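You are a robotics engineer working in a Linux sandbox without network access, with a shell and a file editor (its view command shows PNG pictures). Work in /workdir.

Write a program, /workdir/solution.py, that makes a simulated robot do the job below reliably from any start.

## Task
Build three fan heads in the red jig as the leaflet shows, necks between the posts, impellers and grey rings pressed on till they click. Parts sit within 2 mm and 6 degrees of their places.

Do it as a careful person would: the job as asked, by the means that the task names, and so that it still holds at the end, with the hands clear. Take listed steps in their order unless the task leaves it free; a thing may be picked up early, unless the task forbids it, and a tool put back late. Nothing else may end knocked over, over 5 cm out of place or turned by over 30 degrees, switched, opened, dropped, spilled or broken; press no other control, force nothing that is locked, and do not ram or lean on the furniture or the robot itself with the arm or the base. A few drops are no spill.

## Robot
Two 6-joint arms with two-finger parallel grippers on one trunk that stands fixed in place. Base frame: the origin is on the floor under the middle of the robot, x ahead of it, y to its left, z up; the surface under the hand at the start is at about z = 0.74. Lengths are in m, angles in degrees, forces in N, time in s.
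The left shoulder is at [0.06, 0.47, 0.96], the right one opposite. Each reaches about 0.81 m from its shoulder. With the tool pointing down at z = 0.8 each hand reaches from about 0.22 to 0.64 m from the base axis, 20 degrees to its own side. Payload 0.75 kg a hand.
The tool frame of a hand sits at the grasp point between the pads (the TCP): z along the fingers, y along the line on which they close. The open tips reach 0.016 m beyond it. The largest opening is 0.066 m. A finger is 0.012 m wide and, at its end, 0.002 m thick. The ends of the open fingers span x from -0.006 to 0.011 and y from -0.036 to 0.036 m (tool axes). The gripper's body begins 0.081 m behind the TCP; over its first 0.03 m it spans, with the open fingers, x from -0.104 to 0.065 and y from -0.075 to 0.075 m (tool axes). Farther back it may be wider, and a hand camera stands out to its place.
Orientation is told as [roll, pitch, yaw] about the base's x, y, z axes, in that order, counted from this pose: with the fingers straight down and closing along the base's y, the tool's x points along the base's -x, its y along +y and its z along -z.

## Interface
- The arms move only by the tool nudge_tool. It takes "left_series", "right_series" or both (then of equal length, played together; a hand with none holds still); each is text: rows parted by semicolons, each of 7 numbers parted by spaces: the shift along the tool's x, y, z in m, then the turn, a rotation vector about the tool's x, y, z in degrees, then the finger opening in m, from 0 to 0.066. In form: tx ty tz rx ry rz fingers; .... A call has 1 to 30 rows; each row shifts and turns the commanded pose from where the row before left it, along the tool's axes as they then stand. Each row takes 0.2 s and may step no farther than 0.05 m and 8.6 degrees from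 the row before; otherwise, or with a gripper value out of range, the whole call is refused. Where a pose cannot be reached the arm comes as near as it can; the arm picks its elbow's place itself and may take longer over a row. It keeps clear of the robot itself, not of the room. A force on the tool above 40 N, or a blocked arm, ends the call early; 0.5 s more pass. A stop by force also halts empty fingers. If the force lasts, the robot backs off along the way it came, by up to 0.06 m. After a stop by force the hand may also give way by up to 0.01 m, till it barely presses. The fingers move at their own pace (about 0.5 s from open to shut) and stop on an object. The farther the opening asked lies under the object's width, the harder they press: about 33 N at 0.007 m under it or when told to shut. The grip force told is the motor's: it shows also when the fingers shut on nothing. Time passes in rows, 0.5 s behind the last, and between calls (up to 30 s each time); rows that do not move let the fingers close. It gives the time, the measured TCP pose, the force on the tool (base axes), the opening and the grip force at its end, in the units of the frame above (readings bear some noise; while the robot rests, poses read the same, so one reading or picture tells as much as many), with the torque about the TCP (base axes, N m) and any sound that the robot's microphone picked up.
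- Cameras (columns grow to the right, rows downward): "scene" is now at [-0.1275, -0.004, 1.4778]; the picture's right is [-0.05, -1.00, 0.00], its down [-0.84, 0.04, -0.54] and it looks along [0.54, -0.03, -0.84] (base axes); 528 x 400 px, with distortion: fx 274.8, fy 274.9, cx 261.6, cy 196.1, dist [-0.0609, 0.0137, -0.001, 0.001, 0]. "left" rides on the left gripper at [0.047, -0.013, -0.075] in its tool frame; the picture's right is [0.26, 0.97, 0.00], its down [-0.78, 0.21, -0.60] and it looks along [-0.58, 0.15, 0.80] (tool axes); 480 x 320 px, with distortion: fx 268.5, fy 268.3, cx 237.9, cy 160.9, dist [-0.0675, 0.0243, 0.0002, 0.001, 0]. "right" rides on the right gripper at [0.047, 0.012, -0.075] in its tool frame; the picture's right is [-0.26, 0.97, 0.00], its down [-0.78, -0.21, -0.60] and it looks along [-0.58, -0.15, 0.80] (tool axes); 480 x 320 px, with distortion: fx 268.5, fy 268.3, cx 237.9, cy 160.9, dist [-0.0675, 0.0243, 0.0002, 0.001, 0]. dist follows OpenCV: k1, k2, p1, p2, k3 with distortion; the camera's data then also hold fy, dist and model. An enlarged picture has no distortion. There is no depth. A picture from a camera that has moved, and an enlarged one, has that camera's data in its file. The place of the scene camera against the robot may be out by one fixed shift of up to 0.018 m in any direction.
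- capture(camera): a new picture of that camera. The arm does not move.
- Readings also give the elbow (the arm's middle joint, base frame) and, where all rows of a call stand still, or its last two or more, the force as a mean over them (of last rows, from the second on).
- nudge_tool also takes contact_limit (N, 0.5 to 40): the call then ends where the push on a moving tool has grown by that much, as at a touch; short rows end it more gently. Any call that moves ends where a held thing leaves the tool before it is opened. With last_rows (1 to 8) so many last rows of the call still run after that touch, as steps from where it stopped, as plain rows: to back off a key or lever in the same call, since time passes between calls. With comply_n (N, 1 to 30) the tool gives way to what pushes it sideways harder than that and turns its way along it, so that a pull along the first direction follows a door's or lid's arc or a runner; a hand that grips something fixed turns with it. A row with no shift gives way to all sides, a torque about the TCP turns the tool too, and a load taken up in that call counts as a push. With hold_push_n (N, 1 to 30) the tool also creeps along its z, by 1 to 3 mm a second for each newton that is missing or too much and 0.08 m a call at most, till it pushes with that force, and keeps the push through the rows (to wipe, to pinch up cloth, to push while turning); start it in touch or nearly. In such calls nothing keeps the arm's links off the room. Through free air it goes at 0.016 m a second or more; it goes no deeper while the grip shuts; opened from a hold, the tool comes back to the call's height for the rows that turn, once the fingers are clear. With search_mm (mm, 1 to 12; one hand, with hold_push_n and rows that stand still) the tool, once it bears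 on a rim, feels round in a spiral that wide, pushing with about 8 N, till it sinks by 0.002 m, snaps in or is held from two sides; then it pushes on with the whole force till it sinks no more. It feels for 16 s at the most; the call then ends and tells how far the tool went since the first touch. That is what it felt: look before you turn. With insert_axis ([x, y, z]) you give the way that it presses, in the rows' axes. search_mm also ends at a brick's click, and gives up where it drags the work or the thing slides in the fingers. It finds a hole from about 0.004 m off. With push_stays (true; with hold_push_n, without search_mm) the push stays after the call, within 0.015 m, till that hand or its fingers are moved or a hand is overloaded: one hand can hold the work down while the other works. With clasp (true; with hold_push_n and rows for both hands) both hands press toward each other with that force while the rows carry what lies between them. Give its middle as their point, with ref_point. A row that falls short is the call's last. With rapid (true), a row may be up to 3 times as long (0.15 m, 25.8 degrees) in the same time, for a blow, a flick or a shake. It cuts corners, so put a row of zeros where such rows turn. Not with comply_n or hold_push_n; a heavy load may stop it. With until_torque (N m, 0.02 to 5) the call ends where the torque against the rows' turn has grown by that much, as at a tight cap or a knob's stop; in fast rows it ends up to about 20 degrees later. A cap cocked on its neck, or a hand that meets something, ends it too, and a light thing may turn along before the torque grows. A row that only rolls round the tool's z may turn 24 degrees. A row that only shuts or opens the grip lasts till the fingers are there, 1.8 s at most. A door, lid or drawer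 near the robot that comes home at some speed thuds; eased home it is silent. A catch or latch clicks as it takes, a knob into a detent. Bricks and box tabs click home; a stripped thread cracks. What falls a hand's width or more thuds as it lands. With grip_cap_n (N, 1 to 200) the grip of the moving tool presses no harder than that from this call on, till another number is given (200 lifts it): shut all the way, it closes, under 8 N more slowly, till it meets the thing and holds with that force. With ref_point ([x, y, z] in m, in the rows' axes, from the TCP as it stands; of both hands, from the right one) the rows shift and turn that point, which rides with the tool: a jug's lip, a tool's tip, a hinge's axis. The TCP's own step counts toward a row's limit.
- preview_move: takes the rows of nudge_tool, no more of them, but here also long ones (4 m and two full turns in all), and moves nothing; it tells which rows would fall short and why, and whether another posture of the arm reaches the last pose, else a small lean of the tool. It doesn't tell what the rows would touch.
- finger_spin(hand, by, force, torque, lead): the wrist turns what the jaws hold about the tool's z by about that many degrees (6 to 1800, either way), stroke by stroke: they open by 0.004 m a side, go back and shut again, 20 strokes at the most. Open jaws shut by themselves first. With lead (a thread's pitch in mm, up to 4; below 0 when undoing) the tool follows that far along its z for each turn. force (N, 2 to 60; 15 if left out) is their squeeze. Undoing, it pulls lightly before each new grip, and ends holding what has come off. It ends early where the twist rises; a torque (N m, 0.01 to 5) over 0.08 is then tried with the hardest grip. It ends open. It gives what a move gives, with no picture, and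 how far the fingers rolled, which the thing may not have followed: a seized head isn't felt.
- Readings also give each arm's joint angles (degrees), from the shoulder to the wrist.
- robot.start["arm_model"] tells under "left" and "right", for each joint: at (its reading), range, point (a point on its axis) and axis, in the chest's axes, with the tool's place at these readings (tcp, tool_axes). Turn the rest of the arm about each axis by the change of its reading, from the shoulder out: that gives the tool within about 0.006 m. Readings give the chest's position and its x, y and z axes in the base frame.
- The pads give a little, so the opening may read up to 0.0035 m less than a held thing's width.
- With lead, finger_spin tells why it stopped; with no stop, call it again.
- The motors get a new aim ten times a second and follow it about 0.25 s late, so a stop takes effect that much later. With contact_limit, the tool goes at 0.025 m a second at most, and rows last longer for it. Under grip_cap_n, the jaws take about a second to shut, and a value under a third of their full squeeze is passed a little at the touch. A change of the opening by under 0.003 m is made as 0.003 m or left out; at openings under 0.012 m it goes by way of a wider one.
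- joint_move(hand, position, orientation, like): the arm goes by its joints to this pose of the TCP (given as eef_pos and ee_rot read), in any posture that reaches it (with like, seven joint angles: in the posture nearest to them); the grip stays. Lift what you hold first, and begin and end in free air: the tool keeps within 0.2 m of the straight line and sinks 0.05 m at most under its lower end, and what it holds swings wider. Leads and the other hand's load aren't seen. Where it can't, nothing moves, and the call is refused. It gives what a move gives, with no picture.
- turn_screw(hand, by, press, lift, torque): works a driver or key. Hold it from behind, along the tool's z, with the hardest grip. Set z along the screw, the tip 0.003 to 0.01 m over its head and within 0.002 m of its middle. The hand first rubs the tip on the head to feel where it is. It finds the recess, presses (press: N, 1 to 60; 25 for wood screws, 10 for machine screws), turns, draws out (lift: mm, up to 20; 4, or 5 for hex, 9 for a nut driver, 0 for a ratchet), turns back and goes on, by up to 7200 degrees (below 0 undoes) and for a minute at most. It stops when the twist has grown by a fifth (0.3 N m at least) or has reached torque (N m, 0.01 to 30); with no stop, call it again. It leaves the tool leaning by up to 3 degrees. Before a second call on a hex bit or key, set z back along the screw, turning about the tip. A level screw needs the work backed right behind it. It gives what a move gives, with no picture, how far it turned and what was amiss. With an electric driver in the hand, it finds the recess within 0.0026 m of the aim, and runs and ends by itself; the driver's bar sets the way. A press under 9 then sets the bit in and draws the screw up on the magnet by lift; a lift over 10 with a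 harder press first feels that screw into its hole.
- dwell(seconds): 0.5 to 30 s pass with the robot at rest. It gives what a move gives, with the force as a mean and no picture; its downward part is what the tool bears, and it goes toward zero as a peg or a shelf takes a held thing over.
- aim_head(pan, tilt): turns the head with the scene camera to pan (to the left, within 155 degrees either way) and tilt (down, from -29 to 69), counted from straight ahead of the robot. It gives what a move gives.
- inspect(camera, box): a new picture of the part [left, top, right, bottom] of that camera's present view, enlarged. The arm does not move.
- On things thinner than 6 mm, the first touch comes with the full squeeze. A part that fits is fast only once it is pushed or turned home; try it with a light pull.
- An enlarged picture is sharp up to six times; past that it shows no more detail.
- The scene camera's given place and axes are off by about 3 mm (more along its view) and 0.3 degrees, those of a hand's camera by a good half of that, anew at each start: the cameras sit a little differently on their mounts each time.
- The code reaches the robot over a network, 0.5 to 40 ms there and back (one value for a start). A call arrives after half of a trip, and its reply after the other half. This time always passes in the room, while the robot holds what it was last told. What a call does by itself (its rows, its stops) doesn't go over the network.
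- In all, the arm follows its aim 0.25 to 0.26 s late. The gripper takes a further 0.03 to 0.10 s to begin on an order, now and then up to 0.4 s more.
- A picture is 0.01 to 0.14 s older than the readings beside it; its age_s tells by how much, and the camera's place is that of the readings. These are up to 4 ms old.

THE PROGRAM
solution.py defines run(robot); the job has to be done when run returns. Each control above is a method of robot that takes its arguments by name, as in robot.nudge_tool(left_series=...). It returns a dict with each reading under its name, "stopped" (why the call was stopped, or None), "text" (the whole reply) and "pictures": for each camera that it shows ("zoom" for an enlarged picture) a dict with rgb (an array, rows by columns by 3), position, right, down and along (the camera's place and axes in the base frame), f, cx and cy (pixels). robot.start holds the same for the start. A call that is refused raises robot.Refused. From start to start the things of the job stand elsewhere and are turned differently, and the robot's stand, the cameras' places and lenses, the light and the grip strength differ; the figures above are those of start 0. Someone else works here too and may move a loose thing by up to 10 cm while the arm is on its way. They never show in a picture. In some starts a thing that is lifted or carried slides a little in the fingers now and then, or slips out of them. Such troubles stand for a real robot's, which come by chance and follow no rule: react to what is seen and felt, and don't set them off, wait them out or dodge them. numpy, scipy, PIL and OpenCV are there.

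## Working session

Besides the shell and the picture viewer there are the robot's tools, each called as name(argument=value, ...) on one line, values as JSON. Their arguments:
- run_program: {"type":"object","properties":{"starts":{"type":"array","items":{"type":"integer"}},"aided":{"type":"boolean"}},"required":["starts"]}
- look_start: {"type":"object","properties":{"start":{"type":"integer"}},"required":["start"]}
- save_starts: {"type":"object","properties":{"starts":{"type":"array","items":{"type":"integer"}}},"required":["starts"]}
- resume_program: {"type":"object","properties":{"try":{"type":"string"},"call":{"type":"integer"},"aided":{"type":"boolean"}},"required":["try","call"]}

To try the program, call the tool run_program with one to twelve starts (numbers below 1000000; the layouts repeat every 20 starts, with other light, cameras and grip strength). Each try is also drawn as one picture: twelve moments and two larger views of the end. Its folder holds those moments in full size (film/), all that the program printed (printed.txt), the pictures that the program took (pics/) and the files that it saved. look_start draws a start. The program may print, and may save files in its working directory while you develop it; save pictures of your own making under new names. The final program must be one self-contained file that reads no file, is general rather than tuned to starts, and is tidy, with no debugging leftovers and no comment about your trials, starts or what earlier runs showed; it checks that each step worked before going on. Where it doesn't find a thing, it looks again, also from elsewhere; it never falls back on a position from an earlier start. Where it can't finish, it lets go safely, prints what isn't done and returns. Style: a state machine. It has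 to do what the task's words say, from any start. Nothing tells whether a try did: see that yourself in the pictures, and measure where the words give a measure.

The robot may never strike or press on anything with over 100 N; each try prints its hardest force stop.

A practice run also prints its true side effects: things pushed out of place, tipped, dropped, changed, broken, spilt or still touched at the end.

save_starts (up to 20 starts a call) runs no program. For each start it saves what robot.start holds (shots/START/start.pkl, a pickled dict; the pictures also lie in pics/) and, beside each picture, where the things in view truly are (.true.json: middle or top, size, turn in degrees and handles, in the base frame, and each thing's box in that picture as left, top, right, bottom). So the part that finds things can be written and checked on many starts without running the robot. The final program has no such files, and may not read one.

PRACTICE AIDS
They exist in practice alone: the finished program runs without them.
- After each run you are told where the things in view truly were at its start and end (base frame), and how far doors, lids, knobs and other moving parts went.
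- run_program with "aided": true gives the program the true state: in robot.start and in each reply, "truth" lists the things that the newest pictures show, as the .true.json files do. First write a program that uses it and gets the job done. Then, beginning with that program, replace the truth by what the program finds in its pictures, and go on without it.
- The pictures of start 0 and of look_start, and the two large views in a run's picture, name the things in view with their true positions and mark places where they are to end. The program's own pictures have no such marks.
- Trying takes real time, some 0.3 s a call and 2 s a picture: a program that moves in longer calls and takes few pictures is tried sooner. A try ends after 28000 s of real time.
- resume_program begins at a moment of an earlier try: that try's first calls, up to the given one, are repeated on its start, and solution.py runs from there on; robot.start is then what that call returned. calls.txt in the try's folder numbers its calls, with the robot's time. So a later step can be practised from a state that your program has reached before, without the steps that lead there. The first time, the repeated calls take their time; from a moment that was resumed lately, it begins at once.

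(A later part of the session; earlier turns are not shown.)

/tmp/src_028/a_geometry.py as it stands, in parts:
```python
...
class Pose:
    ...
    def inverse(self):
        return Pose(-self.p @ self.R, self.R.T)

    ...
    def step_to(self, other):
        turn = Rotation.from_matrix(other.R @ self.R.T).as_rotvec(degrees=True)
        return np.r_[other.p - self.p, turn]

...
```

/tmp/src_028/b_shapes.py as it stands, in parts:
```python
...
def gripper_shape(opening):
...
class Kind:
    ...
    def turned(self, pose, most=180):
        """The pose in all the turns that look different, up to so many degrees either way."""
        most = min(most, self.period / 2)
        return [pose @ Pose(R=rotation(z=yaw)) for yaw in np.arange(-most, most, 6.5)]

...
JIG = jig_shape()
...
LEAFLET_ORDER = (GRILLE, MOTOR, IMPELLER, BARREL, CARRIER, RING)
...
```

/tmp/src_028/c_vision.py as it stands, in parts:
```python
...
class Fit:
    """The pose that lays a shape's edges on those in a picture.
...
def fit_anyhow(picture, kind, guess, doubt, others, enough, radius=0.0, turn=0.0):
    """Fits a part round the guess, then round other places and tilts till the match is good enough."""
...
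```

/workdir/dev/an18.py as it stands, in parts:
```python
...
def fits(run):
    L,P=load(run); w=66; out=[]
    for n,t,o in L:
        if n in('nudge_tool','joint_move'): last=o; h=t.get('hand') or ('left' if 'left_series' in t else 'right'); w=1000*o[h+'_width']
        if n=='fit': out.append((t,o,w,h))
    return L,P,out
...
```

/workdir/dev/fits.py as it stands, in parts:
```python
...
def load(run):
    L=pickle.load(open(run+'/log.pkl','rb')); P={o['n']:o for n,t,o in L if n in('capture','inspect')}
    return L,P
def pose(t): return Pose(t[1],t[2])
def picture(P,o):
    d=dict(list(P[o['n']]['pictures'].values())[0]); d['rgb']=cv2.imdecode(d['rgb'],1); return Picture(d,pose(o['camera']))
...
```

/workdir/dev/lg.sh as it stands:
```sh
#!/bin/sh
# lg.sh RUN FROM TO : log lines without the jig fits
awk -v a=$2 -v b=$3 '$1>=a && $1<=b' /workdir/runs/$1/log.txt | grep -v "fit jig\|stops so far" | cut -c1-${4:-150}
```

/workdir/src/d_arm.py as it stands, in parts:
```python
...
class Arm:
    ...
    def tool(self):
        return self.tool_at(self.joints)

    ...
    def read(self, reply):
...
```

View /tmp/a.png

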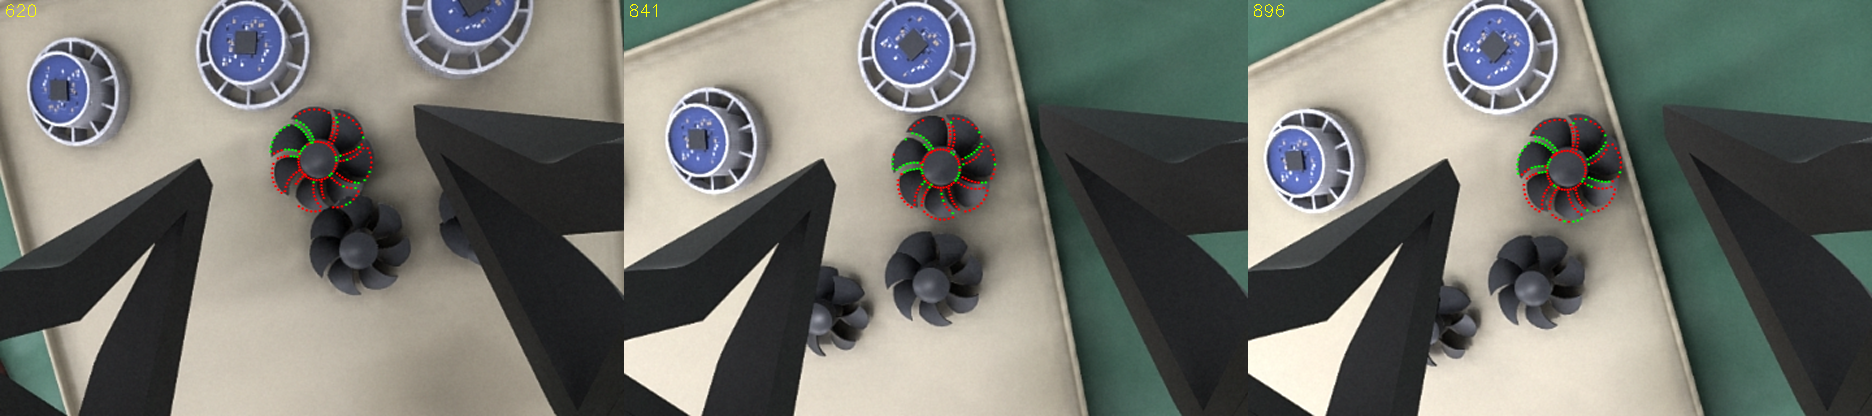

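```bash
cd /workdir && cat > dev/an32.py <<'EOF'
"""approach fits: second fine search"""
exec(open('/workdir/dev/fits.py').read().split("if __name__")[0])
np.set_printoptions(linewidth=200, suppress=True, precision=1)
K={k.name:k for k in LEAFLET_ORDER}
tot=Counter()
for run in sys.argv[1:]:
    try: L,P=load(run)
    except Exception as e: continue
    R={o['n']:o for n,t,o in L if n=='nudge_tool'}
    for n,t,o in L:
        if n=='fit' and t in K and list(o['doubt'])==[8,8,1,.5,.5,10] and t!='motor':
            tot[t]+=1
            if o['match']>0.66: continue
            kind=K[t]; pic=picture(P,o); name=list(P[o['n']]['pictures'])[0]
            w=1000*R[max(k for k in R if k<o['n'])][name+'_width']
            others=[(JIG if a=='jig' else gripper_shape(w) if a=='fingers' else K[a].shape,pose(b)) for a,b in o['others']]
            g=pose(o['guess']); p=pose(o['pose'])
            f=Fit(pic,kind.shape,p,[2,2,2,.5,.5,10],others,3,kind.turned(p,13))
            f2=fit_anyhow(pic,kind,g,o['doubt'],others,0.6,16,180)
            print(run[5:],o['n'],t,'%.2f'%o['match'],g.step_to(p),'-> %.2f'%f.match,g.step_to(f.pose),'| %.2f'%f2.match,g.step_to(f2.pose))
print(tot)
EOF
OMP_NUM_THREADS=1 python3 dev/an32.py runs/02[0-8]* | cut -c1-190
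```

```text
023_start46 881 impeller 0.60 [-0.3 -0.5  0.7  0.1  0.1 -0.3] -> 0.59 [-0.3 -0.6  0.9  0.3  0.1 -0.4] | 0.60 [-0.3 -0.5  0.7  0.1  0.1 -0.3]
024_start50 471 barrel 0.61 [ 1.1  4.8  0.2  0.1  0.1 -0.5] -> 0.61 [ 1.   4.8  0.2  0.1  0.1 -0.5] | 0.61 [ 1.1  4.8  0.2  0.1  0.1 -0.5]
024_start50 693 grey ring 0.60 [ 0.5  4.   0.3 -0.   0.  -0.8] -> 0.60 [ 0.5  4.   0.4 -0.   0.   0.4] | 0.60 [ 0.5  4.   0.3 -0.   0.  -0.8]
024_start55 482 barrel 0.64 [ 1.3  1.7 -0.6  0.  -0.1  0.2] -> 0.64 [ 1.4  1.7 -0.7 -0.  -0.1  0.2] | 0.64 [ 1.3  1.7 -0.6  0.  -0.1  0.2]
024_start55 720 grey ring 0.57 [ 0.3  1.4 -0.1  0.   0.1  4.2] -> 0.57 [ 0.2  1.6 -1.3 -0.   0.1  6.9] | 0.57 [ 0.3  1.4 -0.1  0.   0.1  4.2]
027_start56 846 grey ring 0.66 [-0.2  1.8 -0.3 -0.1 -0.1 -1.8] -> 0.65 [-0.2  1.8 -0.5 -0.1 -0.1 -2.1] | 0.66 [-0.2  1.8 -0.3 -0.1 -0.1 -1.8]
027_start58 47 rear grille 0.64 [-1.3 -0.3 -0.3 -0.1 -0.1  0.2] -> 0.65 [-1.3 -0.4 -0.4 -0.2 -0.2  0.1] | 0.64 [-1.3 -0.3 -0.3 -0.1 -0.1  0.2]
027_start58 102 rear grille 0.50 [-1.5  0.3 -0.4 -0.1  0.1  2.4] -> 0.50 [-1.5  0.3 -0.7 -0.2  0.2  2.9] | 0.50 [-1.5  0.3 -0.4 -0.1  0.1  2.4]
027_start58 127 rear grille 0.57 [-0.2 -0.1 -0.  -0.1  0.1  0.2] -> 0.57 [-0.2 -0.1 -0.  -0.2  0.2  0.4] | 0.57 [-0.2 -0.1 -0.  -0.1  0.1  0.2]
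027_start58 407 barrel 0.49 [-1.6 -1.6 -0.9 -0.2 -0.   1.3] -> 0.49 [-1.5 -1.5 -1.8 -0.4 -0.1  1.6] | 0.49 [-1.6 -1.6 -0.9 -0.2 -0.   1.3]
027_start58 428 barrel 0.53 [-0.6 -0.7 -1.2 -0.3 -0.2  0. ] -> 0.53 [-0.5 -0.9 -1.7 -0.6 -0.4 -0.1] | 0.53 [-0.6 -0.7 -1.2 -0.3 -0.2  0. ]
027_start58 464 barrel 0.52 [-2.1 -0.6 -0.9 -0.1  0.2  0.5] -> 0.53 [-2.3 -0.7 -1.  -0.3  0.5  0.4] | 0.52 [-2.1 -0.6 -0.9 -0.1  0.2  0.5]
027_start58 498 barrel 0.48 [-1.8 -0.9 -1.1 -0.3 -0.2  1.2] -> 0.49 [-1.8 -1.1 -2.4 -0.5 -0.5  1.2] | 0.48 [-1.8 -0.9 -1.1 -0.3 -0.2  1.2]
027_start58 520 barrel 0.56 [-1.   0.6 -1.1 -0.1  0.   0. ] -> 0.56 [-1.1  0.6 -1.5 -0.1  0.1  0. ] | 0.56 [-1.   0.6 -1.1 -0.1  0.   0. ]
027_start74 141 rear grille 0.08 [ 6.4 -1.4  0.2 -0.  -0.   0.5] -> 0.08 [ 6.2 -1.3  1.  -0.  -0.   0.8] | 0.08 [ 6.4 -1.4  0.2 -0.  -0.   0.5]
028_start59 595 barrel 0.65 [ 0.3 -0.8 -0.5  0.  -0.  -0.7] -> 0.65 [ 0.4 -0.8 -0.5  0.1 -0.1 -0.7] | 0.65 [ 0.3 -0.8 -0.5  0.  -0.  -0.7]
028_start59 633 barrel 0.66 [-0.3 -0.6 -0.5  0.1 -0.   0.3] -> 0.66 [-0.3 -0.6 -0.5  0.1 -0.1  0.3] | 0.66 [-0.3 -0.6 -0.5  0.1 -0.   0.3]
028_start59 937 grey ring 0.58 [ 0.1  1.4 -0.2 -0.  -0.   5.3] -> 0.59 [ 0.1  1.5 -1.2 -0.1 -0.   6.6] | 0.58 [ 0.1  1.4 -0.2 -0.  -0.   5.3]
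028_start60 620 impeller 0.27 [-1.4  0.9  0.1  0.2  0.1 -4.8] -> 0.79 [-0.8 -0.3  2.3  0.3  0.   0.3] | 0.80 [-0.8 -0.3  2.4  0.6 -0.2  0.3]
028_start60 811 impeller 0.61 [-0.7 -0.3  1.1  0.2  0.   0.2] -> 0.77 [-0.6 -0.4  1.7  0.3 -0.1  0.6] | 0.61 [-0.7 -0.3  1.1  0.2  0.   0.2]
028_start60 841 impeller 0.29 [-1.6  0.4  0.3  0.1  0.2 -4.1] -> 0.73 [-0.7 -0.3  1.7  0.3  0.1  0.5] | 0.74 [-0.6 -0.3  1.8  0.7 -0.3  0.5]
028_start60 896 impeller 0.31 [-1.7  0.8 -0.2  0.1  0.2 -5.6] -> 0.75 [-0.8 -0.4  1.   0.3  0.1  0.3] | 0.77 [-0.8 -0.4  1.1  0.6 -0.   0.3]
028_start60 921 impeller 0.66 [-0.5 -0.2  1.4  0.2 -0.1  0.2] -> 0.76 [-0.5 -0.3  1.8  0.4 -0.2  0.4] | 0.66 [-0.5 -0.2  1.4  0.2 -0.1  0.2]
028_start60 954 impeller 0.34 [-1.3  1.2 -0.2  0.   0.  -5.4] -> 0.70 [-0.6 -0.3  1.4  0.2 -0.   0.4] | 0.70 [-0.5 -0.3  1.5  0.7 -0.2  0.5]
028_start60 979 impeller 0.32 [-1.4  1.  -0.8  0.   0.2 -5.5] -> 0.70 [-0.6 -0.3  1.8  0.2  0.1  0.1] | 0.72 [-0.6 -0.3  2.   0.6 -0.2  0.2]
028_start60 1004 impeller 0.35 [-1.4  1.2 -0.5  0.   0.1 -6.3] -> 0.35 [-1.2  1.5 -2.1  0.1  0.2 -6.6] | 0.35 [-1.4  1.2 -0.5  0.   0.1 -6.3]
028_start60 1029 impeller 0.31 [-1.7  0.9 -0.4 -0.   0.1 -5.9] -> 0.31 [-1.5  1.1 -3.   0.   0.2 -6.3] | 0.31 [-1.7  0.9 -0.4 -0.   0.1 -5.9]
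028_start60 1054 impeller 0.37 [-0.9  0.5 -0.4  0.1  0.2 -2.4] -> 0.73 [-0.6 -0.1  1.3  0.3  0.1  0.2] | 0.73 [-0.6 -0.1  1.4  0.7 -0.1  0.2]
028_start60 1079 impeller 0.32 [-1.6  0.8 -0.5  0.1  0.2 -5.5] -> 0.72 [-0.7 -0.4  1.9  0.3  0.1  0.3] | 0.32 [-1.6  0.8 -0.5  0.1  0.2 -5.5]
028_start60 1104 impeller 0.30 [-1.6  0.8 -0.5  0.1  0.3 -5. ] -> 0.70 [-0.7 -0.2  1.7  0.3  0.1  0.2] | 0.72 [-0.7 -0.2  1.9  0.7 -0.1  0.3]
028_start60 1129 impeller 0.56 [-0.6 -0.   0.9  0.2  0.  -0.4] -> 0.72 [-0.6 -0.2  2.   0.4 -0.1  0.4] | 0.56 [-0.6 -0.   0.9  0.2  0.  -0.4]
028_start60 1165 impeller 0.33 [-1.9  1.1 -0.6 -0.   0.2 -6. ] -> 0.45 [-1.3  0.4 -0.6  0.1  0.4 -2.3] | 0.33 [-1.9  1.1 -0.6 -0.   0.2 -6. ]
028_start60 1190 impeller 0.31 [-1.5  1.2  0.2  0.1  0.  -5.8] -> 0.72 [-0.8 -0.3  1.   0.3 -0.1  0.2] | 0.73 [-0.7 -0.3  1.   0.6 -0.3  0.2]
028_start60 1215 impeller 0.28 [-1.5  1.  -0.3  0.1  0.2 -5.2] -> 0.54 [-0.9 -0.2  1.1  0.2  0.2 -0.4] | 0.74 [-0.8 -0.4  1.9  0.7 -0.1  0.5]
028_start60 1240 impeller 0.32 [-2.   0.4 -0.3  0.1  0.2 -5.5] -> 0.70 [-0.9 -0.5  1.4  0.3  0.   0.3] | 0.59 [-1.3 -0.6  2.4  0.5  1.1 -0.5]
028_start60 1253 impeller 0.21 [-13.3 -12.3  -0.3   0.1  -0.  -23.8] -> 0.21 [-16.1 -14.6  -0.8   0.1  -0.1 -36.1] | 0.39 [-14.4 -30.2   2.9 -30.4  10.7 -25.1]
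028_start60 1288 impeller 0.55 [-0.9 -0.1  0.7  0.1 -0.  -0.2] -> 0.73 [-0.8 -0.2  1.4  0.3 -0.1  0.3] | 0.73 [-0.8 -0.2  1.4  0.5 -0.2  0.3]
028_start60 1360 impeller 0.58 [-0.8 -0.1  0.6  0.2  0.  -0.2] -> 0.71 [-0.8 -0.2  1.2  0.3 -0.   0.2] | 0.58 [-0.8 -0.1  0.6  0.2  0.  -0.2]
028_start60 1396 impeller 0.31 [-1.8  0.9 -0.5 -0.   0.2 -5.8] -> 0.62 [-0.8 -0.4  1.3  0.   0.1  0.2] | 0.31 [-1.8  0.9 -0.5 -0.   0.2 -5.8]
028_start60 1421 impeller 0.57 [-0.7 -0.2  1.1  0.2  0.1 -0.4] -> 0.75 [-0.7 -0.4  2.   0.3  0.   0.3] | 0.75 [-0.6 -0.4  2.   0.5 -0.1  0.3]
028_start60 1488 impeller 0.27 [-1.7  0.9 -0.4  0.1  0.2 -5.1] -> 0.72 [-0.7 -0.2  1.9  0.3 -0.   0.4] | 0.46 [-3.   1.   3.9  5.5  8.2 -2.6]
028_start60 1513 impeller 0.34 [-1.8  1.  -0.4 -0.1  0.2 -6. ] -> 0.72 [-0.7 -0.4  1.5  0.2  0.1  0.2] | 0.34 [-1.8  1.  -0.4 -0.1  0.2 -6. ]
028_start60 1538 impeller 0.28 [-1.4  0.3 -0.1  0.1  0.3 -3.5] -> 0.75 [-0.7 -0.3  1.3  0.3  0.2  0.2] | 0.74 [-0.7 -0.3  1.3  0.6 -0.   0.2]
028_start60 1563 impeller 0.35 [-1.6  0.9 -0.6  0.1  0.1 -5.7] -> 0.26 [-1.3  0.8 -1.8  0.3  0.3 -5.2] | 0.64 [-0.6 -0.4  2.3  0.4  0.1  0.4]
028_start60 1588 impeller 0.30 [-1.9  0.6 -0.1  0.1  0.2 -5.6] -> 0.76 [-0.7 -0.4  1.1  0.2  0.   0.3] | 0.76 [-0.7 -0.3  1.1  0.5 -0.2  0.4]
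028_start60 1613 impeller 0.30 [-2.1  1.  -0.4  0.   0.2 -5.6] -> 0.75 [-0.9 -0.1  0.9  0.3  0.   0.3] | 0.30 [-2.1  1.  -0.4  0.   0.2 -5.6]
028_start60 1674 impeller 0.64 [-0.9 -0.2  1.4  0.1  0.1  0.1] -> 0.73 [-0.9 -0.2  1.8  0.3 -0.   0.5] | 0.64 [-0.9 -0.2  1.4  0.1  0.1  0.1]
028_start60 1710 impeller 0.60 [-0.9 -0.2  1.2  0.1  0.1 -0.3] -> 0.75 [-0.9 -0.4  2.   0.2  0.1  0.4] | 0.60 [-0.9 -0.2  1.2  0.1  0.1 -0.3]
028_start76 331 impeller 0.14 [ -1.4 -17.5  -0.1   0.   -0.  -23.9] -> 0.13 [ -0.9 -19.    0.4   0.   -0.  -30.6] | 0.14 [ -1.4 -17.5  -0.1   0.   -0.  -23.9]
Counter({'impeller': 101, 'rear grille': 77, 'barrel': 67, 'grey ring': 56, 'circuit board carrier': 50})
```

```bash
cd /workdir && python3 dev/fits.py runs/027_start58 102,407,498 3 1.4; cat dev/mstat.py | head -30; grep -h SETBACK runs/027*/log.txt runs/028_start{52,59,76,94}/log.txt | cut -c1-100
```

```text
"""mstat.py RUNS: best match by state and kind"""
import sys,re,collections,numpy as np
M=collections.defaultdict(list); N=collections.defaultdict(list)
for run in sys.argv[1:]:
    st=None; cur={}
    for l in open(run+'/log.txt'):
        w=l.split()
        if len(w)>2 and w[2].isupper() and w[2] not in('SEATED','POSE','FOUND','DROP'): st=w[2]
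        m=re.search(r'fit (.*) (\d\.\d\d)/(\d+)',l)
        if m and m[1] not in('jig','fingers','built'): cur.setdefault((st,m[1],w[0]),[]).append(float(m[2]))
    for (st,k,n),v in cur.items(): M[st,k].append(max(v)); N[st,k].append(v[0])
for k in sorted(M):
    if k[0] in('APPROACH','VERIFY','GRASP','GAUGE','SEARCH'): print(k,len(M[k]),'first',np.percentile(N[k],[0,5,50]).round(2),'best',np.percentile(M[k],[0,5,50]).round(2))
 212   354 ### SETBACK it has slid in the fingers
 337   489 ### SETBACK it does not look home
 561   774 ### SETBACK it sticks
 581   786 ### SETBACK it sticks
 582   786 ### SETBACK it has slid in the fingers
 102   174 ### SETBACK it is not where it was
 407   533 ### SETBACK it is not where it was
 498   657 ### SETBACK it is not where it was
 195   284 ### SETBACK the arm does not settle
 141   221 ### SETBACK it is not where it was
 208   315 ### SETBACK it is not seen in the fingers
 240   337 ### SETBACK it is not seen in the fingers
 261   353 ### SETBACK it is not seen in the fingers
 284   370 ### SETBACK it is not seen in the fingers
 305   386 ### SETBACK it is not seen in the fingers
 326   402 ### SETBACK it is not seen in the fingers
 347   418 ### SETBACK it is not seen in the fingers
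 368   434 ### SETBACK it is not seen in the fingers
 389   450 ### SETBACK it is not seen in the fingers
 510   551 ### SETBACK it does not look home
 534   587 ### SETBACK a move was cut short: stopped in row 6 (right hand): the held thing left the 
 697   799 ### SETBACK it has slid in the fingers
 717   828 ### SETBACK it has slid in the fingers
 156   250 ### SETBACK it is not seen in the fingers
 567   717 ### SETBACK a move was cut short: stopped in row 2 (right hand): the held thing left the 
 604   784 ### SETBACK it slipped out of the fingers
 605   787 ### SETBACK a move was cut short: stopped in row 1 (right hand): the held thing left the 
 645   857 ### SETBACK a move was cut short: stopped in row 9 (right hand): the held thing left the 
 686   930 ### SETBACK a move was cut short: stopped in row 8 (right hand): the held thing left the 
 331   521 ### SETBACK it is not where it was
 281   356 ### SETBACK the fingers missed it
 699   851 ### SETBACK the arm does not settle
```

View /tmp/a.png

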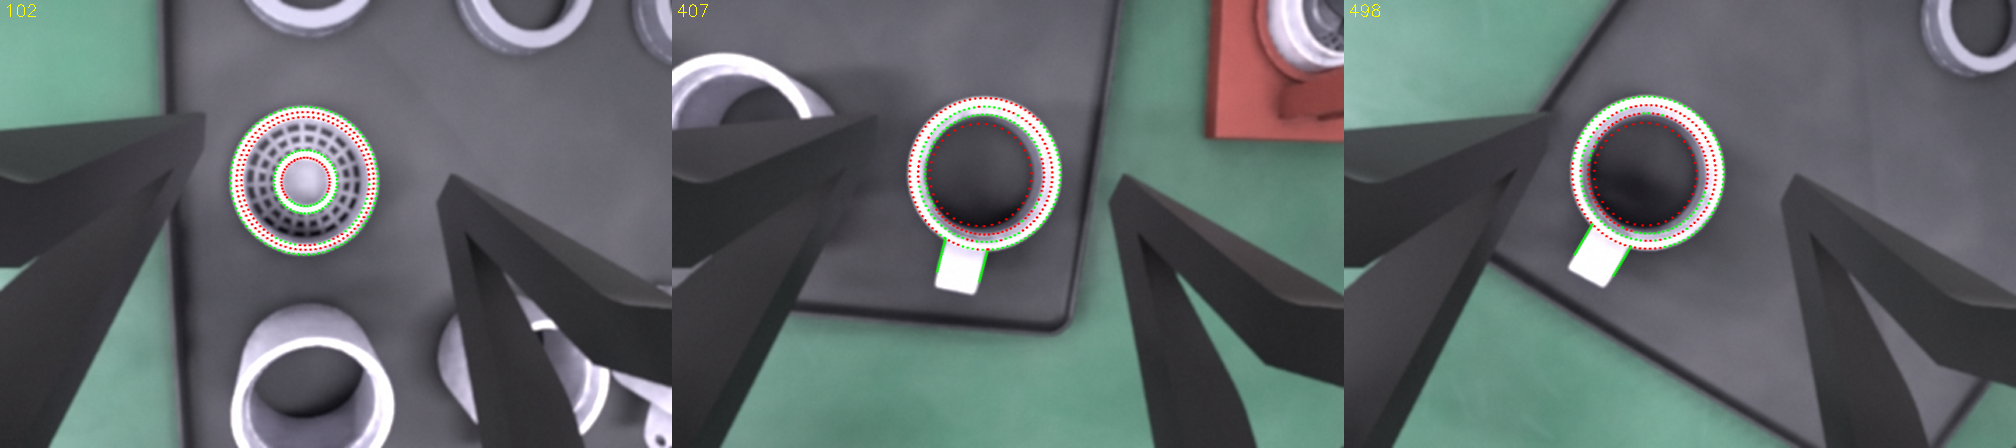

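```bash
cd /workdir && sed -i "s/if k\[0\] in('APPROACH','VERIFY','GRASP','GAUGE','SEARCH'): /if 1: /" dev/mstat.py && python3 dev/mstat.py runs/024* runs/027* runs/028_start{52,59,76,94} | cut -c1-130; sh dev/lg.sh 028_start59 150 160
```

```text
('ALIGN', 'barrel') 81 first [0.27 0.68 0.77] best [0.65 0.69 0.77]
('ALIGN', 'boss') 51 first [0.56 0.98 1.  ] best [0.56 0.98 1.  ]
('ALIGN', 'circuit board carrier') 76 first [0.71 0.77 0.84] best [0.71 0.77 0.84]
('ALIGN', 'close-up') 51 first [0.76 0.9  0.96] best [0.76 0.9  0.96]
('ALIGN', 'grey ring') 78 first [0.66 0.74 0.84] best [0.66 0.74 0.84]
('ALIGN', 'impeller') 74 first [0.64 0.7  0.76] best [0.64 0.7  0.76]
('ALIGN', 'motor') 103 first [0.42 0.46 0.75] best [0.42 0.57 0.76]
('ALIGN', 'rear grille') 80 first [0.41 0.7  0.75] best [0.68 0.71 0.75]
('APPROACH', 'barrel') 63 first [0.48 0.53 0.75] best [0.48 0.53 0.75]
('APPROACH', 'boss') 42 first [0.47 0.56 1.  ] best [0.47 0.56 1.  ]
('APPROACH', 'circuit board carrier') 46 first [0.91 0.92 1.  ] best [0.91 0.92 1.  ]
('APPROACH', 'close-up') 42 first [0.66 0.84 0.96] best [0.66 0.84 0.96]
('APPROACH', 'grey ring') 52 first [0.57 0.63 0.82] best [0.57 0.63 0.82]
('APPROACH', 'impeller') 48 first [0.14 0.79 0.87] best [0.14 0.79 0.87]
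('APPROACH', 'motor') 67 first [0.22 0.61 0.74] best [0.22 0.61 0.74]
('APPROACH', 'rear grille') 65 first [0.08 0.65 0.84] best [0.08 0.65 0.84]
('GAUGE', 'barrel') 18 first [0.47 0.54 0.72] best [0.56 0.58 0.76]
('GAUGE', 'boss') 9 first [0.66 0.73 1.  ] best [0.66 0.73 1.  ]
('GAUGE', 'circuit board carrier') 1 first [0.92 0.92 0.92] best [1. 1. 1.]
('GAUGE', 'close-up') 9 first [0.84 0.86 0.95] best [0.84 0.86 0.95]
('GAUGE', 'impeller') 4 first [0.74 0.74 0.8 ] best [0.74 0.74 0.82]
('GAUGE', 'motor') 32 first [0.18 0.21 0.37] best [0.34 0.38 0.53]
('GAUGE', 'rear grille') 7 first [0.57 0.59 0.75] best [0.57 0.6  0.83]
('GRASP', 'barrel') 60 first [0.62 0.7  0.77] best [0.62 0.7  0.77]
('GRASP', 'boss') 42 first [0.28 0.44 1.  ] best [0.28 0.44 1.  ]
('GRASP', 'circuit board carrier') 46 first [0.9  0.91 0.97] best [0.9  0.91 0.97]
('GRASP', 'close-up') 42 first [0.36 0.66 0.94] best [0.36 0.66 0.94]
('GRASP', 'grey ring') 52 first [0.78 0.8  0.89] best [0.78 0.8  0.89]
('GRASP', 'impeller') 46 first [0.74 0.76 0.82] best [0.74 0.76 0.82]
('GRASP', 'motor') 64 first [0.62 0.68 0.74] best [0.62 0.68 0.74]
('GRASP', 'rear grille') 61 first [0.06 0.67 0.79] best [0.06 0.67 0.79]
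('LIFT', 'barrel') 59 first [0.07 0.67 0.79] best [0.27 0.74 0.79]
('LIFT', 'boss') 39 first [0.31 0.31 1.  ] best [0.31 0.31 1.  ]
('LIFT', 'circuit board carrier') 46 first [0.08 0.36 0.86] best [0.77 0.78 0.86]
('LIFT', 'close-up') 39 first [0.3  0.38 0.95] best [0.3  0.38 0.95]
('LIFT', 'grey ring') 52 first [0.21 0.25 0.87] best [0.8  0.82 0.88]
('LIFT', 'impeller') 46 first [0.28 0.73 0.96] best [0.72 0.78 0.96]
('LIFT', 'motor') 61 first [0.22 0.38 0.67] best [0.22 0.38 0.7 ]
('LIFT', 'rear grille') 60 first [0.16 0.21 0.72] best [0.24 0.59 0.73]
('LOWER', 'barrel') 142 first [0.44 0.73 0.83] best [0.66 0.73 0.84]
('LOWER', 'boss') 39 first [0.41 0.91 1.  ] best [0.41 0.91 1.  ]
('LOWER', 'circuit board carrier') 38 first [0.74 0.77 0.82] best [0.74 0.77 0.82]
('LOWER', 'close-up') 39 first [0.82 0.9  0.95] best [0.82 0.9  0.95]
('LOWER', 'grey ring') 45 first [0.22 0.78 0.85] best [0.76 0.79 0.85]
('LOWER', 'impeller') 42 first [0.46 0.56 0.66] best [0.55 0.6  0.66]
('LOWER', 'motor') 97 first [0.37 0.56 0.78] best [0.53 0.58 0.79]
('LOWER', 'rear grille') 38 first [0.69 0.7  0.75] best [0.69 0.7  0.75]
('PRESS', 'grey ring') 40 first [0.79 0.8  0.86] best [0.79 0.8  0.86]
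('PRESS', 'impeller') 37 first [0.57 0.59 0.66] best [0.57 0.59 0.66]
('PUT_DOWN', 'barrel') 19 first [0.73 0.75 0.79] best [0.73 0.75 0.79]
('PUT_DOWN', 'boss') 15 first [0.31 0.31 0.34] best [0.31 0.31 0.34]
('PUT_DOWN', 'circuit board carrier') 8 first [0.84 0.84 0.87] best [0.84 0.84 0.87]
('PUT_DOWN', 'close-up') 15 first [0.34 0.35 0.4 ] best [0.34 0.35 0.4 ]
('PUT_DOWN', 'grey ring') 15 first [0.82 0.85 0.89] best [0.82 0.85 0.89]
('PUT_DOWN', 'impeller') 8 first [0.7  0.7  0.75] best [0.7  0.7  0.76]
('PUT_DOWN', 'motor') 22 first [0.26 0.54 0.64] best [0.26 0.54 0.65]
('PUT_DOWN', 'rear grille') 21 first [0.25 0.6  0.65] best [0.28 0.6  0.65]
('SEARCH', 'barrel') 6 first [0.51 0.54 0.66] best [0.51 0.56 0.73]
('SEARCH', 'impeller') 2 first [0.63 0.64 0.75] best [0.64 0.65 0.76]
('SEARCH', 'motor') 36 first [0.5  0.5  0.54] best [0.5  0.51 0.57]
('SEARCH', 'rear grille') 2 first [0.58 0.59 0.65] best [0.59 0.6  0.66]
('VERIFY', 'barrel') 37 first [0.78 0.8  0.87] best [0.78 0.8  0.87]
('VERIFY', 'boss') 24 first [0.84 0.9  1.  ] best [0.84 0.9  1.  ]
('VERIFY', 'circuit board carrier') 38 first [0.26 0.77 0.96] best [0.85 0.87 0.96]
('VERIFY', 'close-up') 24 first [0.68 0.72 0.92] best [0.68 0.72 0.92]
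('VERIFY', 'grey ring') 37 first [0.32 0.73 0.86] best [0.71 0.74 0.86]
('VERIFY', 'impeller') 37 first [0.2  0.47 0.63] best [0.53 0.6  0.63]
('VERIFY', 'motor') 38 first [0.34 0.67 0.85] best [0.5  0.71 0.85]
('VERIFY', 'rear grille') 38 first [0.72 0.82 0.9 ] best [0.72 0.82 0.9 ]
 154   249 LIFT w 54.699999999999996 e [-1.5 -0.4  0.1  0.2 -0.   0.5]
 156   250       fit rear grille 0.24/338 [ 0.   0.1 -0.  -0.3  1.  -0. ]
 156   250       fit rear grille 0.23/346 [ 0.6  2.8  9.9 17.4  6.8  0.1]
 156   250       fit rear grille 0.23/345 [ 0.5  2.7  9.8 16.6  8.1 -3.1]
 156   250     watch False slide [0. 0. 0. 0. 0. 0.]
 156   250 LOSE_SIGHT
 156   250 ### SETBACK it is not seen in the fingers
 156   250 TRANSPORT
 157   252 PUT_DOWN
 158   252       fit rear grille 0.25/338 [ 0.   0.1 -0.  -0.1  1.   0. ]
 158   252       fit rear grille 0.25/346 [ 0.4  2.6 10.2 17.7  7.5  1.2]
 158   252       fit rear grille 0.28/345 [ 2.1  2.5  9.1 18.3 -3.3 -1.4]
 158   252     watch False slide [0. 0. 0. 0. 0. 0.]
 160   255     push 2.5 f [-2.8 -4.7  8.9]
```

```bash
cd /workdir && sh dev/lg.sh 028_start59 552 720 170 | grep -v "fit barrel" | head -120
```

```text
 552   694     watch True slide [ 0.3 -0.1  0.1 -0.2 -0.7 -0.3]
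 554   695     push 2.5 f [-0.6 -0.9  8. ]
 557   703 APPROACH right barrel [-254.3   13.3   -9.7] seat 2 t30 h24/24 c1
 559   708 GRASP
 566   715 LIFT w 55.800000000000004 e [-0.  -1.1 -0.3 -0.1 -0.1 -0.1]
 567   717   !! nudge_tool stopped in row 2 (right hand): the held thing left the tool; the commanded pose is now the measured one ['stopped in row 2 (right hand): the he
 567   717 ### SETBACK a move was cut short: stopped in row 2 (right hand): the held thing left the tool; the commanded pose is now the measured one
 567   717 RECOVER
 571   722 SURVEY
 582   726    FOUND 17 Counter({'ring': 3, 'rier': 3}) [('barrel', array([-248.,   27.,   -8.])), ('barrel', array([-254.,   19.,   73.]))]
 582   726 SEARCH
 585   739    POSE search barrel [-243.9   25.4   -9.1] tilt 5 yaw 25 True None False
 585   739 GAUGE
 591   755     triangulate 3 [-245.7   27.7  -10.5] tilt 2 proof 0.69
 591   755    POSE gauge barrel [-245.7   27.7  -10.5] tilt 0 yaw 26 True None False
 591   755 SEARCH
 591   755 APPROACH right barrel [-245.7   27.7  -10.5] seat 2 t30 h20/20 c1
 595   777 GRASP
 602   784 LIFT w 55.800000000000004 e [-0.4 -0.6 -0.4 -0.1  0.   0.5]
 604   784     watch False slide [0. 0. 0. 0. 0. 0.]
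 604   784 LOSE_SIGHT
 604   784 ### SETBACK it slipped out of the fingers
 604   784 RECOVER
 605   787   !! nudge_tool stopped in row 1 (right hand): the held thing left the tool; the commanded pose is now the measured one ['stopped in row 1 (right hand): the he
 605   787 ### SETBACK a move was cut short: stopped in row 1 (right hand): the held thing left the tool; the commanded pose is now the measured one
 605   787 RECOVER
 609   792 SURVEY
 620   797    FOUND 17 Counter({'ring': 3, 'rier': 3}) [('barrel', array([-240.,   39.,   -8.])), ('barrel', array([-244.,   27.,   14.]))]
 620   797 SEARCH
 623   809    POSE search barrel [-235.9   41.5  -10.2] tilt 5 yaw 47 True None False
 623   809 GAUGE
 629   824     triangulate 3 [-237.4   40.   -10.4] tilt 1 proof 0.69
 629   824    POSE gauge barrel [-237.4   40.   -10.4] tilt 0 yaw 48 True None False
 629   824 SEARCH
 629   824 APPROACH right barrel [-237.4   40.   -10.4] seat 2 t30 h4/4 c1
 633   845 GRASP
 642   853 LIFT w 55.800000000000004 e [-0.4  0.3 -0.2  0.1  0.  -0.3]
 644   854     watch True slide [-0.1 -0.5  0.3  0.4  0.3 -0.4]
 644   854 TRANSPORT
 645   857   !! nudge_tool stopped in row 9 (right hand): the held thing left the tool; the commanded pose is now the measured one ['stopped in row 9 (right hand): the he
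 645   857 ### SETBACK a move was cut short: stopped in row 9 (right hand): the held thing left the tool; the commanded pose is now the measured one
 645   857 RECOVER
 649   862 SURVEY
 660   867    FOUND 17 Counter({'ring': 3, 'rier': 3}) [('barrel', array([-150.,    3.,   -8.])), ('barrel', array([-110.,  -32.,   88.]))]
 660   867 SEARCH
 663   880    POSE search barrel [-150.2    1.3   -9.5] tilt 6 yaw 31 True None False
 663   880 GAUGE
 669   896     triangulate 3 [-148.7    3.5   -9.9] tilt 2 proof 0.71
 669   896    POSE gauge barrel [-148.7    3.5   -9.9] tilt 0 yaw 31 True None False
 669   896 SEARCH
 669   896 APPROACH right barrel [-148.7    3.5   -9.9] seat 2 t30 h8/8 c1
 673   917 GRASP
 683   926 LIFT w 55.4 e [-0.5 -0.7  0.   0.5 -0.2  0.7]
 685   927     watch True slide [-0.1  0.2  0.1  0.  -0.4 -0.2]
 685   927 TRANSPORT
 686   930   !! nudge_tool stopped in row 8 (right hand): the held thing left the tool; the commanded pose is now the measured one ['stopped in row 8 (right hand): the he
 686   930 ### SETBACK a move was cut short: stopped in row 8 (right hand): the held thing left the tool; the commanded pose is now the measured one
 686   930 RECOVER
 690   934 SURVEY
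 701   939    FOUND 17 Counter({'ring': 3, 'rier': 3}) [('barrel', array([-73., -41.,  93.])), ('barrel', array([ -73., -151.,   93.]))]
 701   939 SEARCH
 704   952    POSE search barrel [-78.3 -22.2  -3.2] tilt 13 yaw 26 True None False
 704   952 GAUGE
 710   966     triangulate 3 [-78.7 -22.6  -3.2] tilt 12 proof 0.72
 710   966    POSE gauge barrel [-78.7 -22.6  -3.2] tilt 12 yaw 26 True None False
 710   966 SEARCH
 710   966 APPROACH right barrel [-78.7 -22.6  -3.2] seat 2 t30 h12/12 c2
 714   986 GRASP
 720   993 LIFT w 55.1 e [-0.4 -2.  -0.9  0.  -0.8  1. ]
```

```bash
cd /workdir && python3 - <<'EOF'
import pickle,glob,re,numpy as np
for run in sorted(glob.glob('runs/02[478]*')):
    L=pickle.load(open(run+'/log.pkl','rb')); R={o['n']:o for n,t,o in L if n=='nudge_tool'}
    arm=None; out={}
    for l in open(run+'/log.txt'):
        w=l.split()
        if len(w)>3 and w[2]=='APPROACH': arm=w[3]; kind=w[4]
        if len(w)>3 and w[2]=='LIFT' and kind in('barrel','rear'):
            o=R[int(w[0])]; out.setdefault((kind,arm),[]).append('%.1f/%.0f'%(1000*o[arm+'_width'],o[arm+'_gripper_force']))
    print(run[5:],*['%s %s %s'%(k[0][0],k[1][0],' '.join(v)) for k,v in sorted(out.items())],sep=' | ')
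EOF
python3 dev/fits.py runs/028_start59 150,156,561,597,604,644 3 1.3 best
```

```text
024_start50 | b l 55.1/33 55.1/33 55.1/33 | b r 55.6/33 | r l 53.6/33 52.8/33 53.0/33 | r r 54.6/33
024_start53 | b l 55.8/32 55.0/33 55.2/33 55.2/33 | b r 55.6/32 | r l 54.0/33 54.0/33 53.2/33 | r r 54.0/33
024_start54
024_start55 | b l 55.0/31 55.4/31 55.2/30 | b r 55.2/31 | r l 54.4/31 54.8/31 55.0/31 | r r 54.2/31
024_start56 | b l 55.4/29 | b r 55.8/29 | r l 53.4/29 54.1/29 54.7/29 | r r 54.1/29 53.4/29
024_start57 | b l 55.1/33 55.4/33 55.4/33 | b r 55.4/33 | r l 53.3/33 53.6/33 54.4/33 | r r 54.0/33
027_start56 | b l 55.8/29 55.4/29 55.4/29 | b r 55.4/29 55.1/29 55.4/29 | r l 53.0/29 54.1/28 53.0/29 | r r 54.7/29 53.0/29
027_start58 | b l 55.7/28 55.4/28 55.4/28 | b r 55.0/28 | r l 53.7/28 55.0/28 54.8/28 | r r 54.3/28
027_start71 | b l 55.3/26 55.3/26 55.4/26 | b r 55.8/26 | r l 53.7/27 54.1/26 53.2/26 | r r 54.1/26 54.0/26
027_start74 | b l 55.1/33 55.4/32 55.4/33 55.4/33 55.4/33 | b r 55.4/33 | r l 54.1/33 53.7/32 53.0/33 | r r 54.7/33 54.4/33
028_start52 | b l 55.0/33 55.0/33 55.4/33 | b r 55.2/33 | r l 53.2/33 53.9/33 53.1/33 | r r 54.8/32
028_start59 | b l 55.8/31 55.1/31 55.8/31 | b r 55.8/31 55.8/31 55.8/32 55.4/31 55.1/31 | r l 54.4/31 54.1/31 54.7/31 | r r 54.4/31 54.7/31 54.7/31
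028_start60 | r l 53.2/27 53.8/27 55.0/27 | r r 54.5/27 55.0/27 55.0/27
028_start76 | b l 55.4/31 55.0/31 55.4/32 | b r 55.7/31 55.4/31 | r l 53.1/31 54.1/32 53.1/31 | r r 53.1/31 54.1/31
028_start94 | b l 55.6/25 55.6/25 55.4/25 | b r 55.6/25 | r l 54.0/25 54.3/25 53.1/25 | r r 54.5/25 54.9/25
```

View /tmp/a.png

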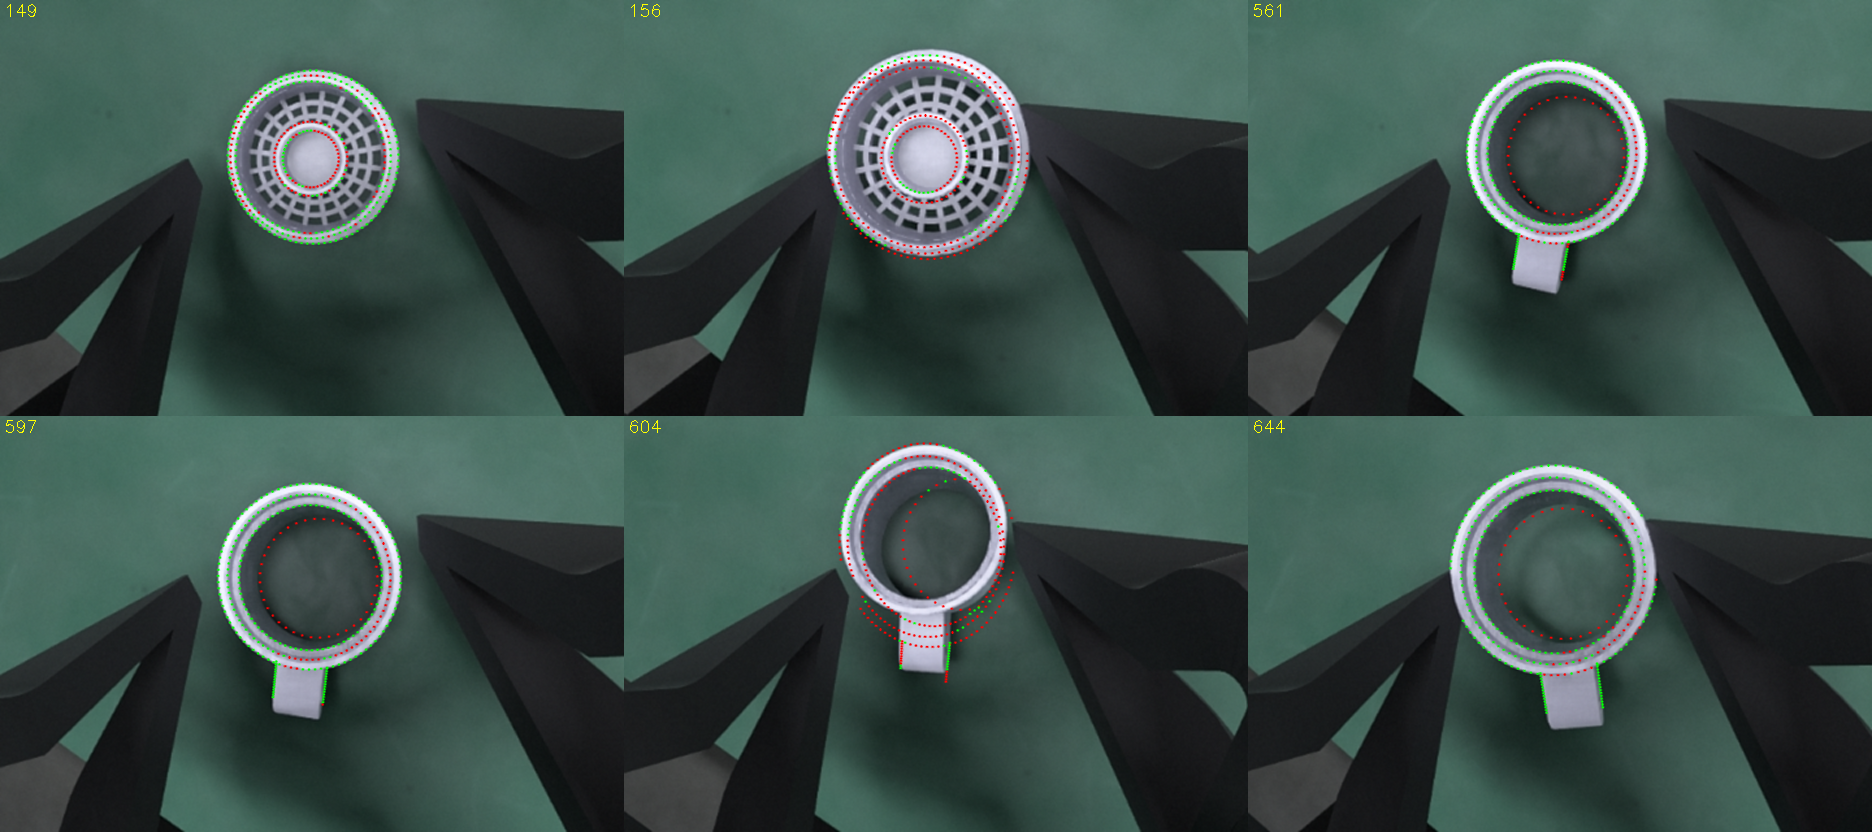

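```bash
cd /workdir && cat > dev/an33.py <<'EOF'
"""depth of the grips"""
exec(open('/workdir/dev/fits.py').read().split("if __name__")[0])
np.set_printoptions(linewidth=200, suppress=True, precision=1)
name=sys.argv[1]
for run in sys.argv[2:]:
    try: L,P=load(run)
    except Exception as e: continue
    T=[l.split() for l in open(run+'/log.txt')]; out=[]
    for i,w in enumerate(T):
        if len(w)>3 and w[2]=='APPROACH': ap=w
        if len(w)>3 and w[2]=='LIFT' and name in ' '.join(ap):
            n=int(w[0]); F=[o for a,t,o in L if a=='fit' and name in t and n<o['n']<=n+2]
            nxt=[' '.join(x) for x in T[i:i+14]]; slip=any('left the tool' in x or 'slipped' in x for x in nxt)
            h=[x for x in ap if x[0]=='h' and '/' in x][0]
            if not F: out.append('%s %s w%.1f ?%s'%(ap[3][0],h,float(w[4]),' SLIP'*slip)); continue
            o=max(F,key=lambda o:o['match']); tool=pose(o['others'][-1][1]); held=tool.inverse()@pose(o['pose'])
            s=(16-held.p[2])/held.R[2,2]; x=(held@(0,0,s))[0]
            out.append('%s %s w%.1f z%.1f x%.1f%s'%(ap[3][0],h,float(w[4]),s,x,' SLIP'*slip))
    print(run[5:],*out,sep=' | ')
EOF
OMP_NUM_THREADS=1 python3 dev/an33.py barrel runs/02[0-8]*
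```

```text
020_start41 | l h-20/-20 w55.9 z26.7 x1.2 | l h-64/-64 w55.9 z26.2 x-0.6 | r h36/36 w55.1 z26.7 x0.7 | l h-68/-68 w55.9 z25.4 x-2.2 | r h88/88 w55.9 z28.3 x-1.6
020_start42 | l h12/12 w55.1 z26.6 x0.2 | l h-52/-52 w55.3 z26.1 x0.2 | l h-64/-64 w55.7 z26.6 x0.0 | r h88/88 w55.7 z29.1 x-0.7 | r h52/52 w55.4 z27.0 x0.6
020_start43 | l h-16/-16 w55.5 z26.1 x-0.7 | l h-52/-52 w55.0 z27.6 x1.1 | l h-68/-68 w55.8 z26.0 x-1.4 | r h88/88 w56.3 z26.9 x-2.3 | r h28/28 w55.6 ? SLIP
020_start44 | l h-4/-4 w55.7 z26.5 x-0.3 | l h-52/-52 w55.7 z26.5 x0.1 | l h-68/-68 w55.7 z26.2 x-0.7 | r h88/88 w55.7 z28.5 x-1.2
021_start43 | l h-12/-12 w55.0 z30.5 x0.5 | l h-52/-52 w55.1 z32.2 x1.5 | l h-12/-12 w54.9 z31.1 x-0.4 | r h24/24 w55.8 z29.7 x-0.0
021_start45 | l h-12/-12 w55.1 z30.3 x-0.5 | l h-8/-8 w55.1 z30.2 x-0.5 | l h-60/-60 w55.6 z30.1 x-1.1
021_start46 | l h-8/-8 w55.1 z30.8 x0.5 | l h-60/-60 w55.3 z30.4 x-0.2 | l h48/48 w55.7 z30.8 x-0.2 | r h-48/-48 w55.7 z30.7 x1.0
021_start47 | l h12/12 w54.7 z30.8 x-0.7 | l h-52/-52 w55.1 z31.1 x0.1
021_start48 | l h-32/-32 w55.1 z30.1 x0.3 | l h-40/-40 w55.4 z29.8 x-0.7 | r h20/20 w55.6 z30.8 x-0.6
021_start49 | l h-4/-4 w55.6 z30.6 x0.3 | l h-56/-56 w55.2 z31.2 x0.4 | l h8/8 w55.4 z30.6 x1.4 | r h20/20 w55.9 z30.1 x-0.2
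022_start48 | l h-32/-32 w55.1 z30.9 x0.3 | l h-32/-32 w55.1 z30.7 x0.3
023_start46 | l h-52/-52 w55.1 z31.2 x1.3 | l h16/16 w55.3 z30.7 x0.9 | l h-60/-60 w55.5 z31.1 x1.0 | l h-60/-60 w55.5 z30.5 x-1.0
024_start50 | l h-8/-8 w55.1 z30.2 x0.3 | l h-52/-52 w55.1 z31.5 x0.2 | l h-120/-120 w55.1 z31.4 x1.5 | r h4/4 w55.6 z30.8 x1.3
024_start53 | l h-24/-24 w55.8 z30.6 x0.4 | l h-56/-56 w55.0 z30.4 x0.3 | l h-120/-120 w55.2 z36.1 x0.0 | l h-120/-120 w55.2 z30.8 x0.2 | r h4/4 w55.6 z30.6 x-0.9
024_start54
024_start55 | l h-12/-12 w55.0 z31.2 x-0.6 | l h-52/-52 w55.4 z30.4 x0.2 | l h-120/-120 w55.2 z30.0 x0.9 | r h12/12 w55.2 z30.7 x0.2
024_start56 | l h-120/-120 w55.4 z30.6 x1.1 | r h20/20 w55.8 z30.5 x0.5
024_start57 | l h-52/-52 w55.1 z30.5 x-0.9 | l h-60/-60 w55.4 z30.1 x-0.3 | l h-120/-120 w55.4 z30.3 x0.3 | r h40/40 w55.4 z30.3 x-0.3
026_start46
026_start49
026_start53
026_start54
026_start56
027_start56 | l h-28/-28 w55.8 z30.6 x0.2 | l h-120/-120 w55.4 z31.2 x-0.4 | r h16/16 w55.4 z30.6 x-0.4 | r h12/12 w55.1 z30.0 x0.5 | l h-120/-120 w55.4 z31.0 x-0.2 | r h8/8 w55.4 z30.3 x-0.6
027_start58 | l h4/4 w55.7 z29.7 x-0.2 | l h-52/-52 w55.4 z30.2 x0.4 | l h-120/-120 w55.4 z30.3 x0.8 | r h12/12 w55.0 z29.4 x0.9
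027_start71 | l h-32/-32 w55.3 z31.0 x0.1 | l h-36/-36 w55.3 z31.7 x0.6 | l h-120/-120 w55.4 z31.1 x1.3 | r h44/44 w55.8 z30.6 x-0.0
027_start74 | l h-12/-12 w55.1 z30.7 x-0.2 | l h-60/-60 w55.4 z31.2 x-0.4 | l h-60/-60 w55.4 z31.7 x0.2 | l h-60/-60 w55.4 z31.4 x-0.1 | l h-120/-120 w55.4 z30.6 x1.0 | r h16/16 w55.4 z30.7 x0.4
028_start52 | l h-12/-12 w55.0 z29.9 x-0.4 | l h-52/-52 w55.0 z31.0 x1.0 | l h-120/-120 w55.4 z30.2 x0.7 | r h8/8 w55.2 z29.9 x-0.4
028_start59 | l h4/4 w55.8 z30.4 x0.7 | l h-52/-52 w55.1 z31.0 x1.6 | l h20/20 w55.8 z30.5 x0.5 SLIP | r h24/24 w55.8 ? SLIP | r h20/20 w55.8 z39.6 x7.6 SLIP | r h4/4 w55.8 z30.4 x-0.2 SLIP | r h8/8 w55.4 z30.2 x-0.6 SLIP | r h12/12 w55.1 z29.9 x-0.3
028_start60
028_start76 | l h-28/-28 w55.4 z31.0 x1.3 | l h-120/-120 w55.0 z30.2 x-0.2 | r h48/48 w55.7 z30.9 x0.6 | l h-120/-120 w55.4 z31.1 x0.8 | r h8/8 w55.4 z31.2 x1.3
028_start94 | l h-8/-8 w55.6 z30.3 x-0.6 | l h-60/-60 w55.6 z29.8 x-0.5 | l h-120/-120 w55.4 z31.0 x0.9 | r h16/16 w55.6 z30.4 x-0.6
```

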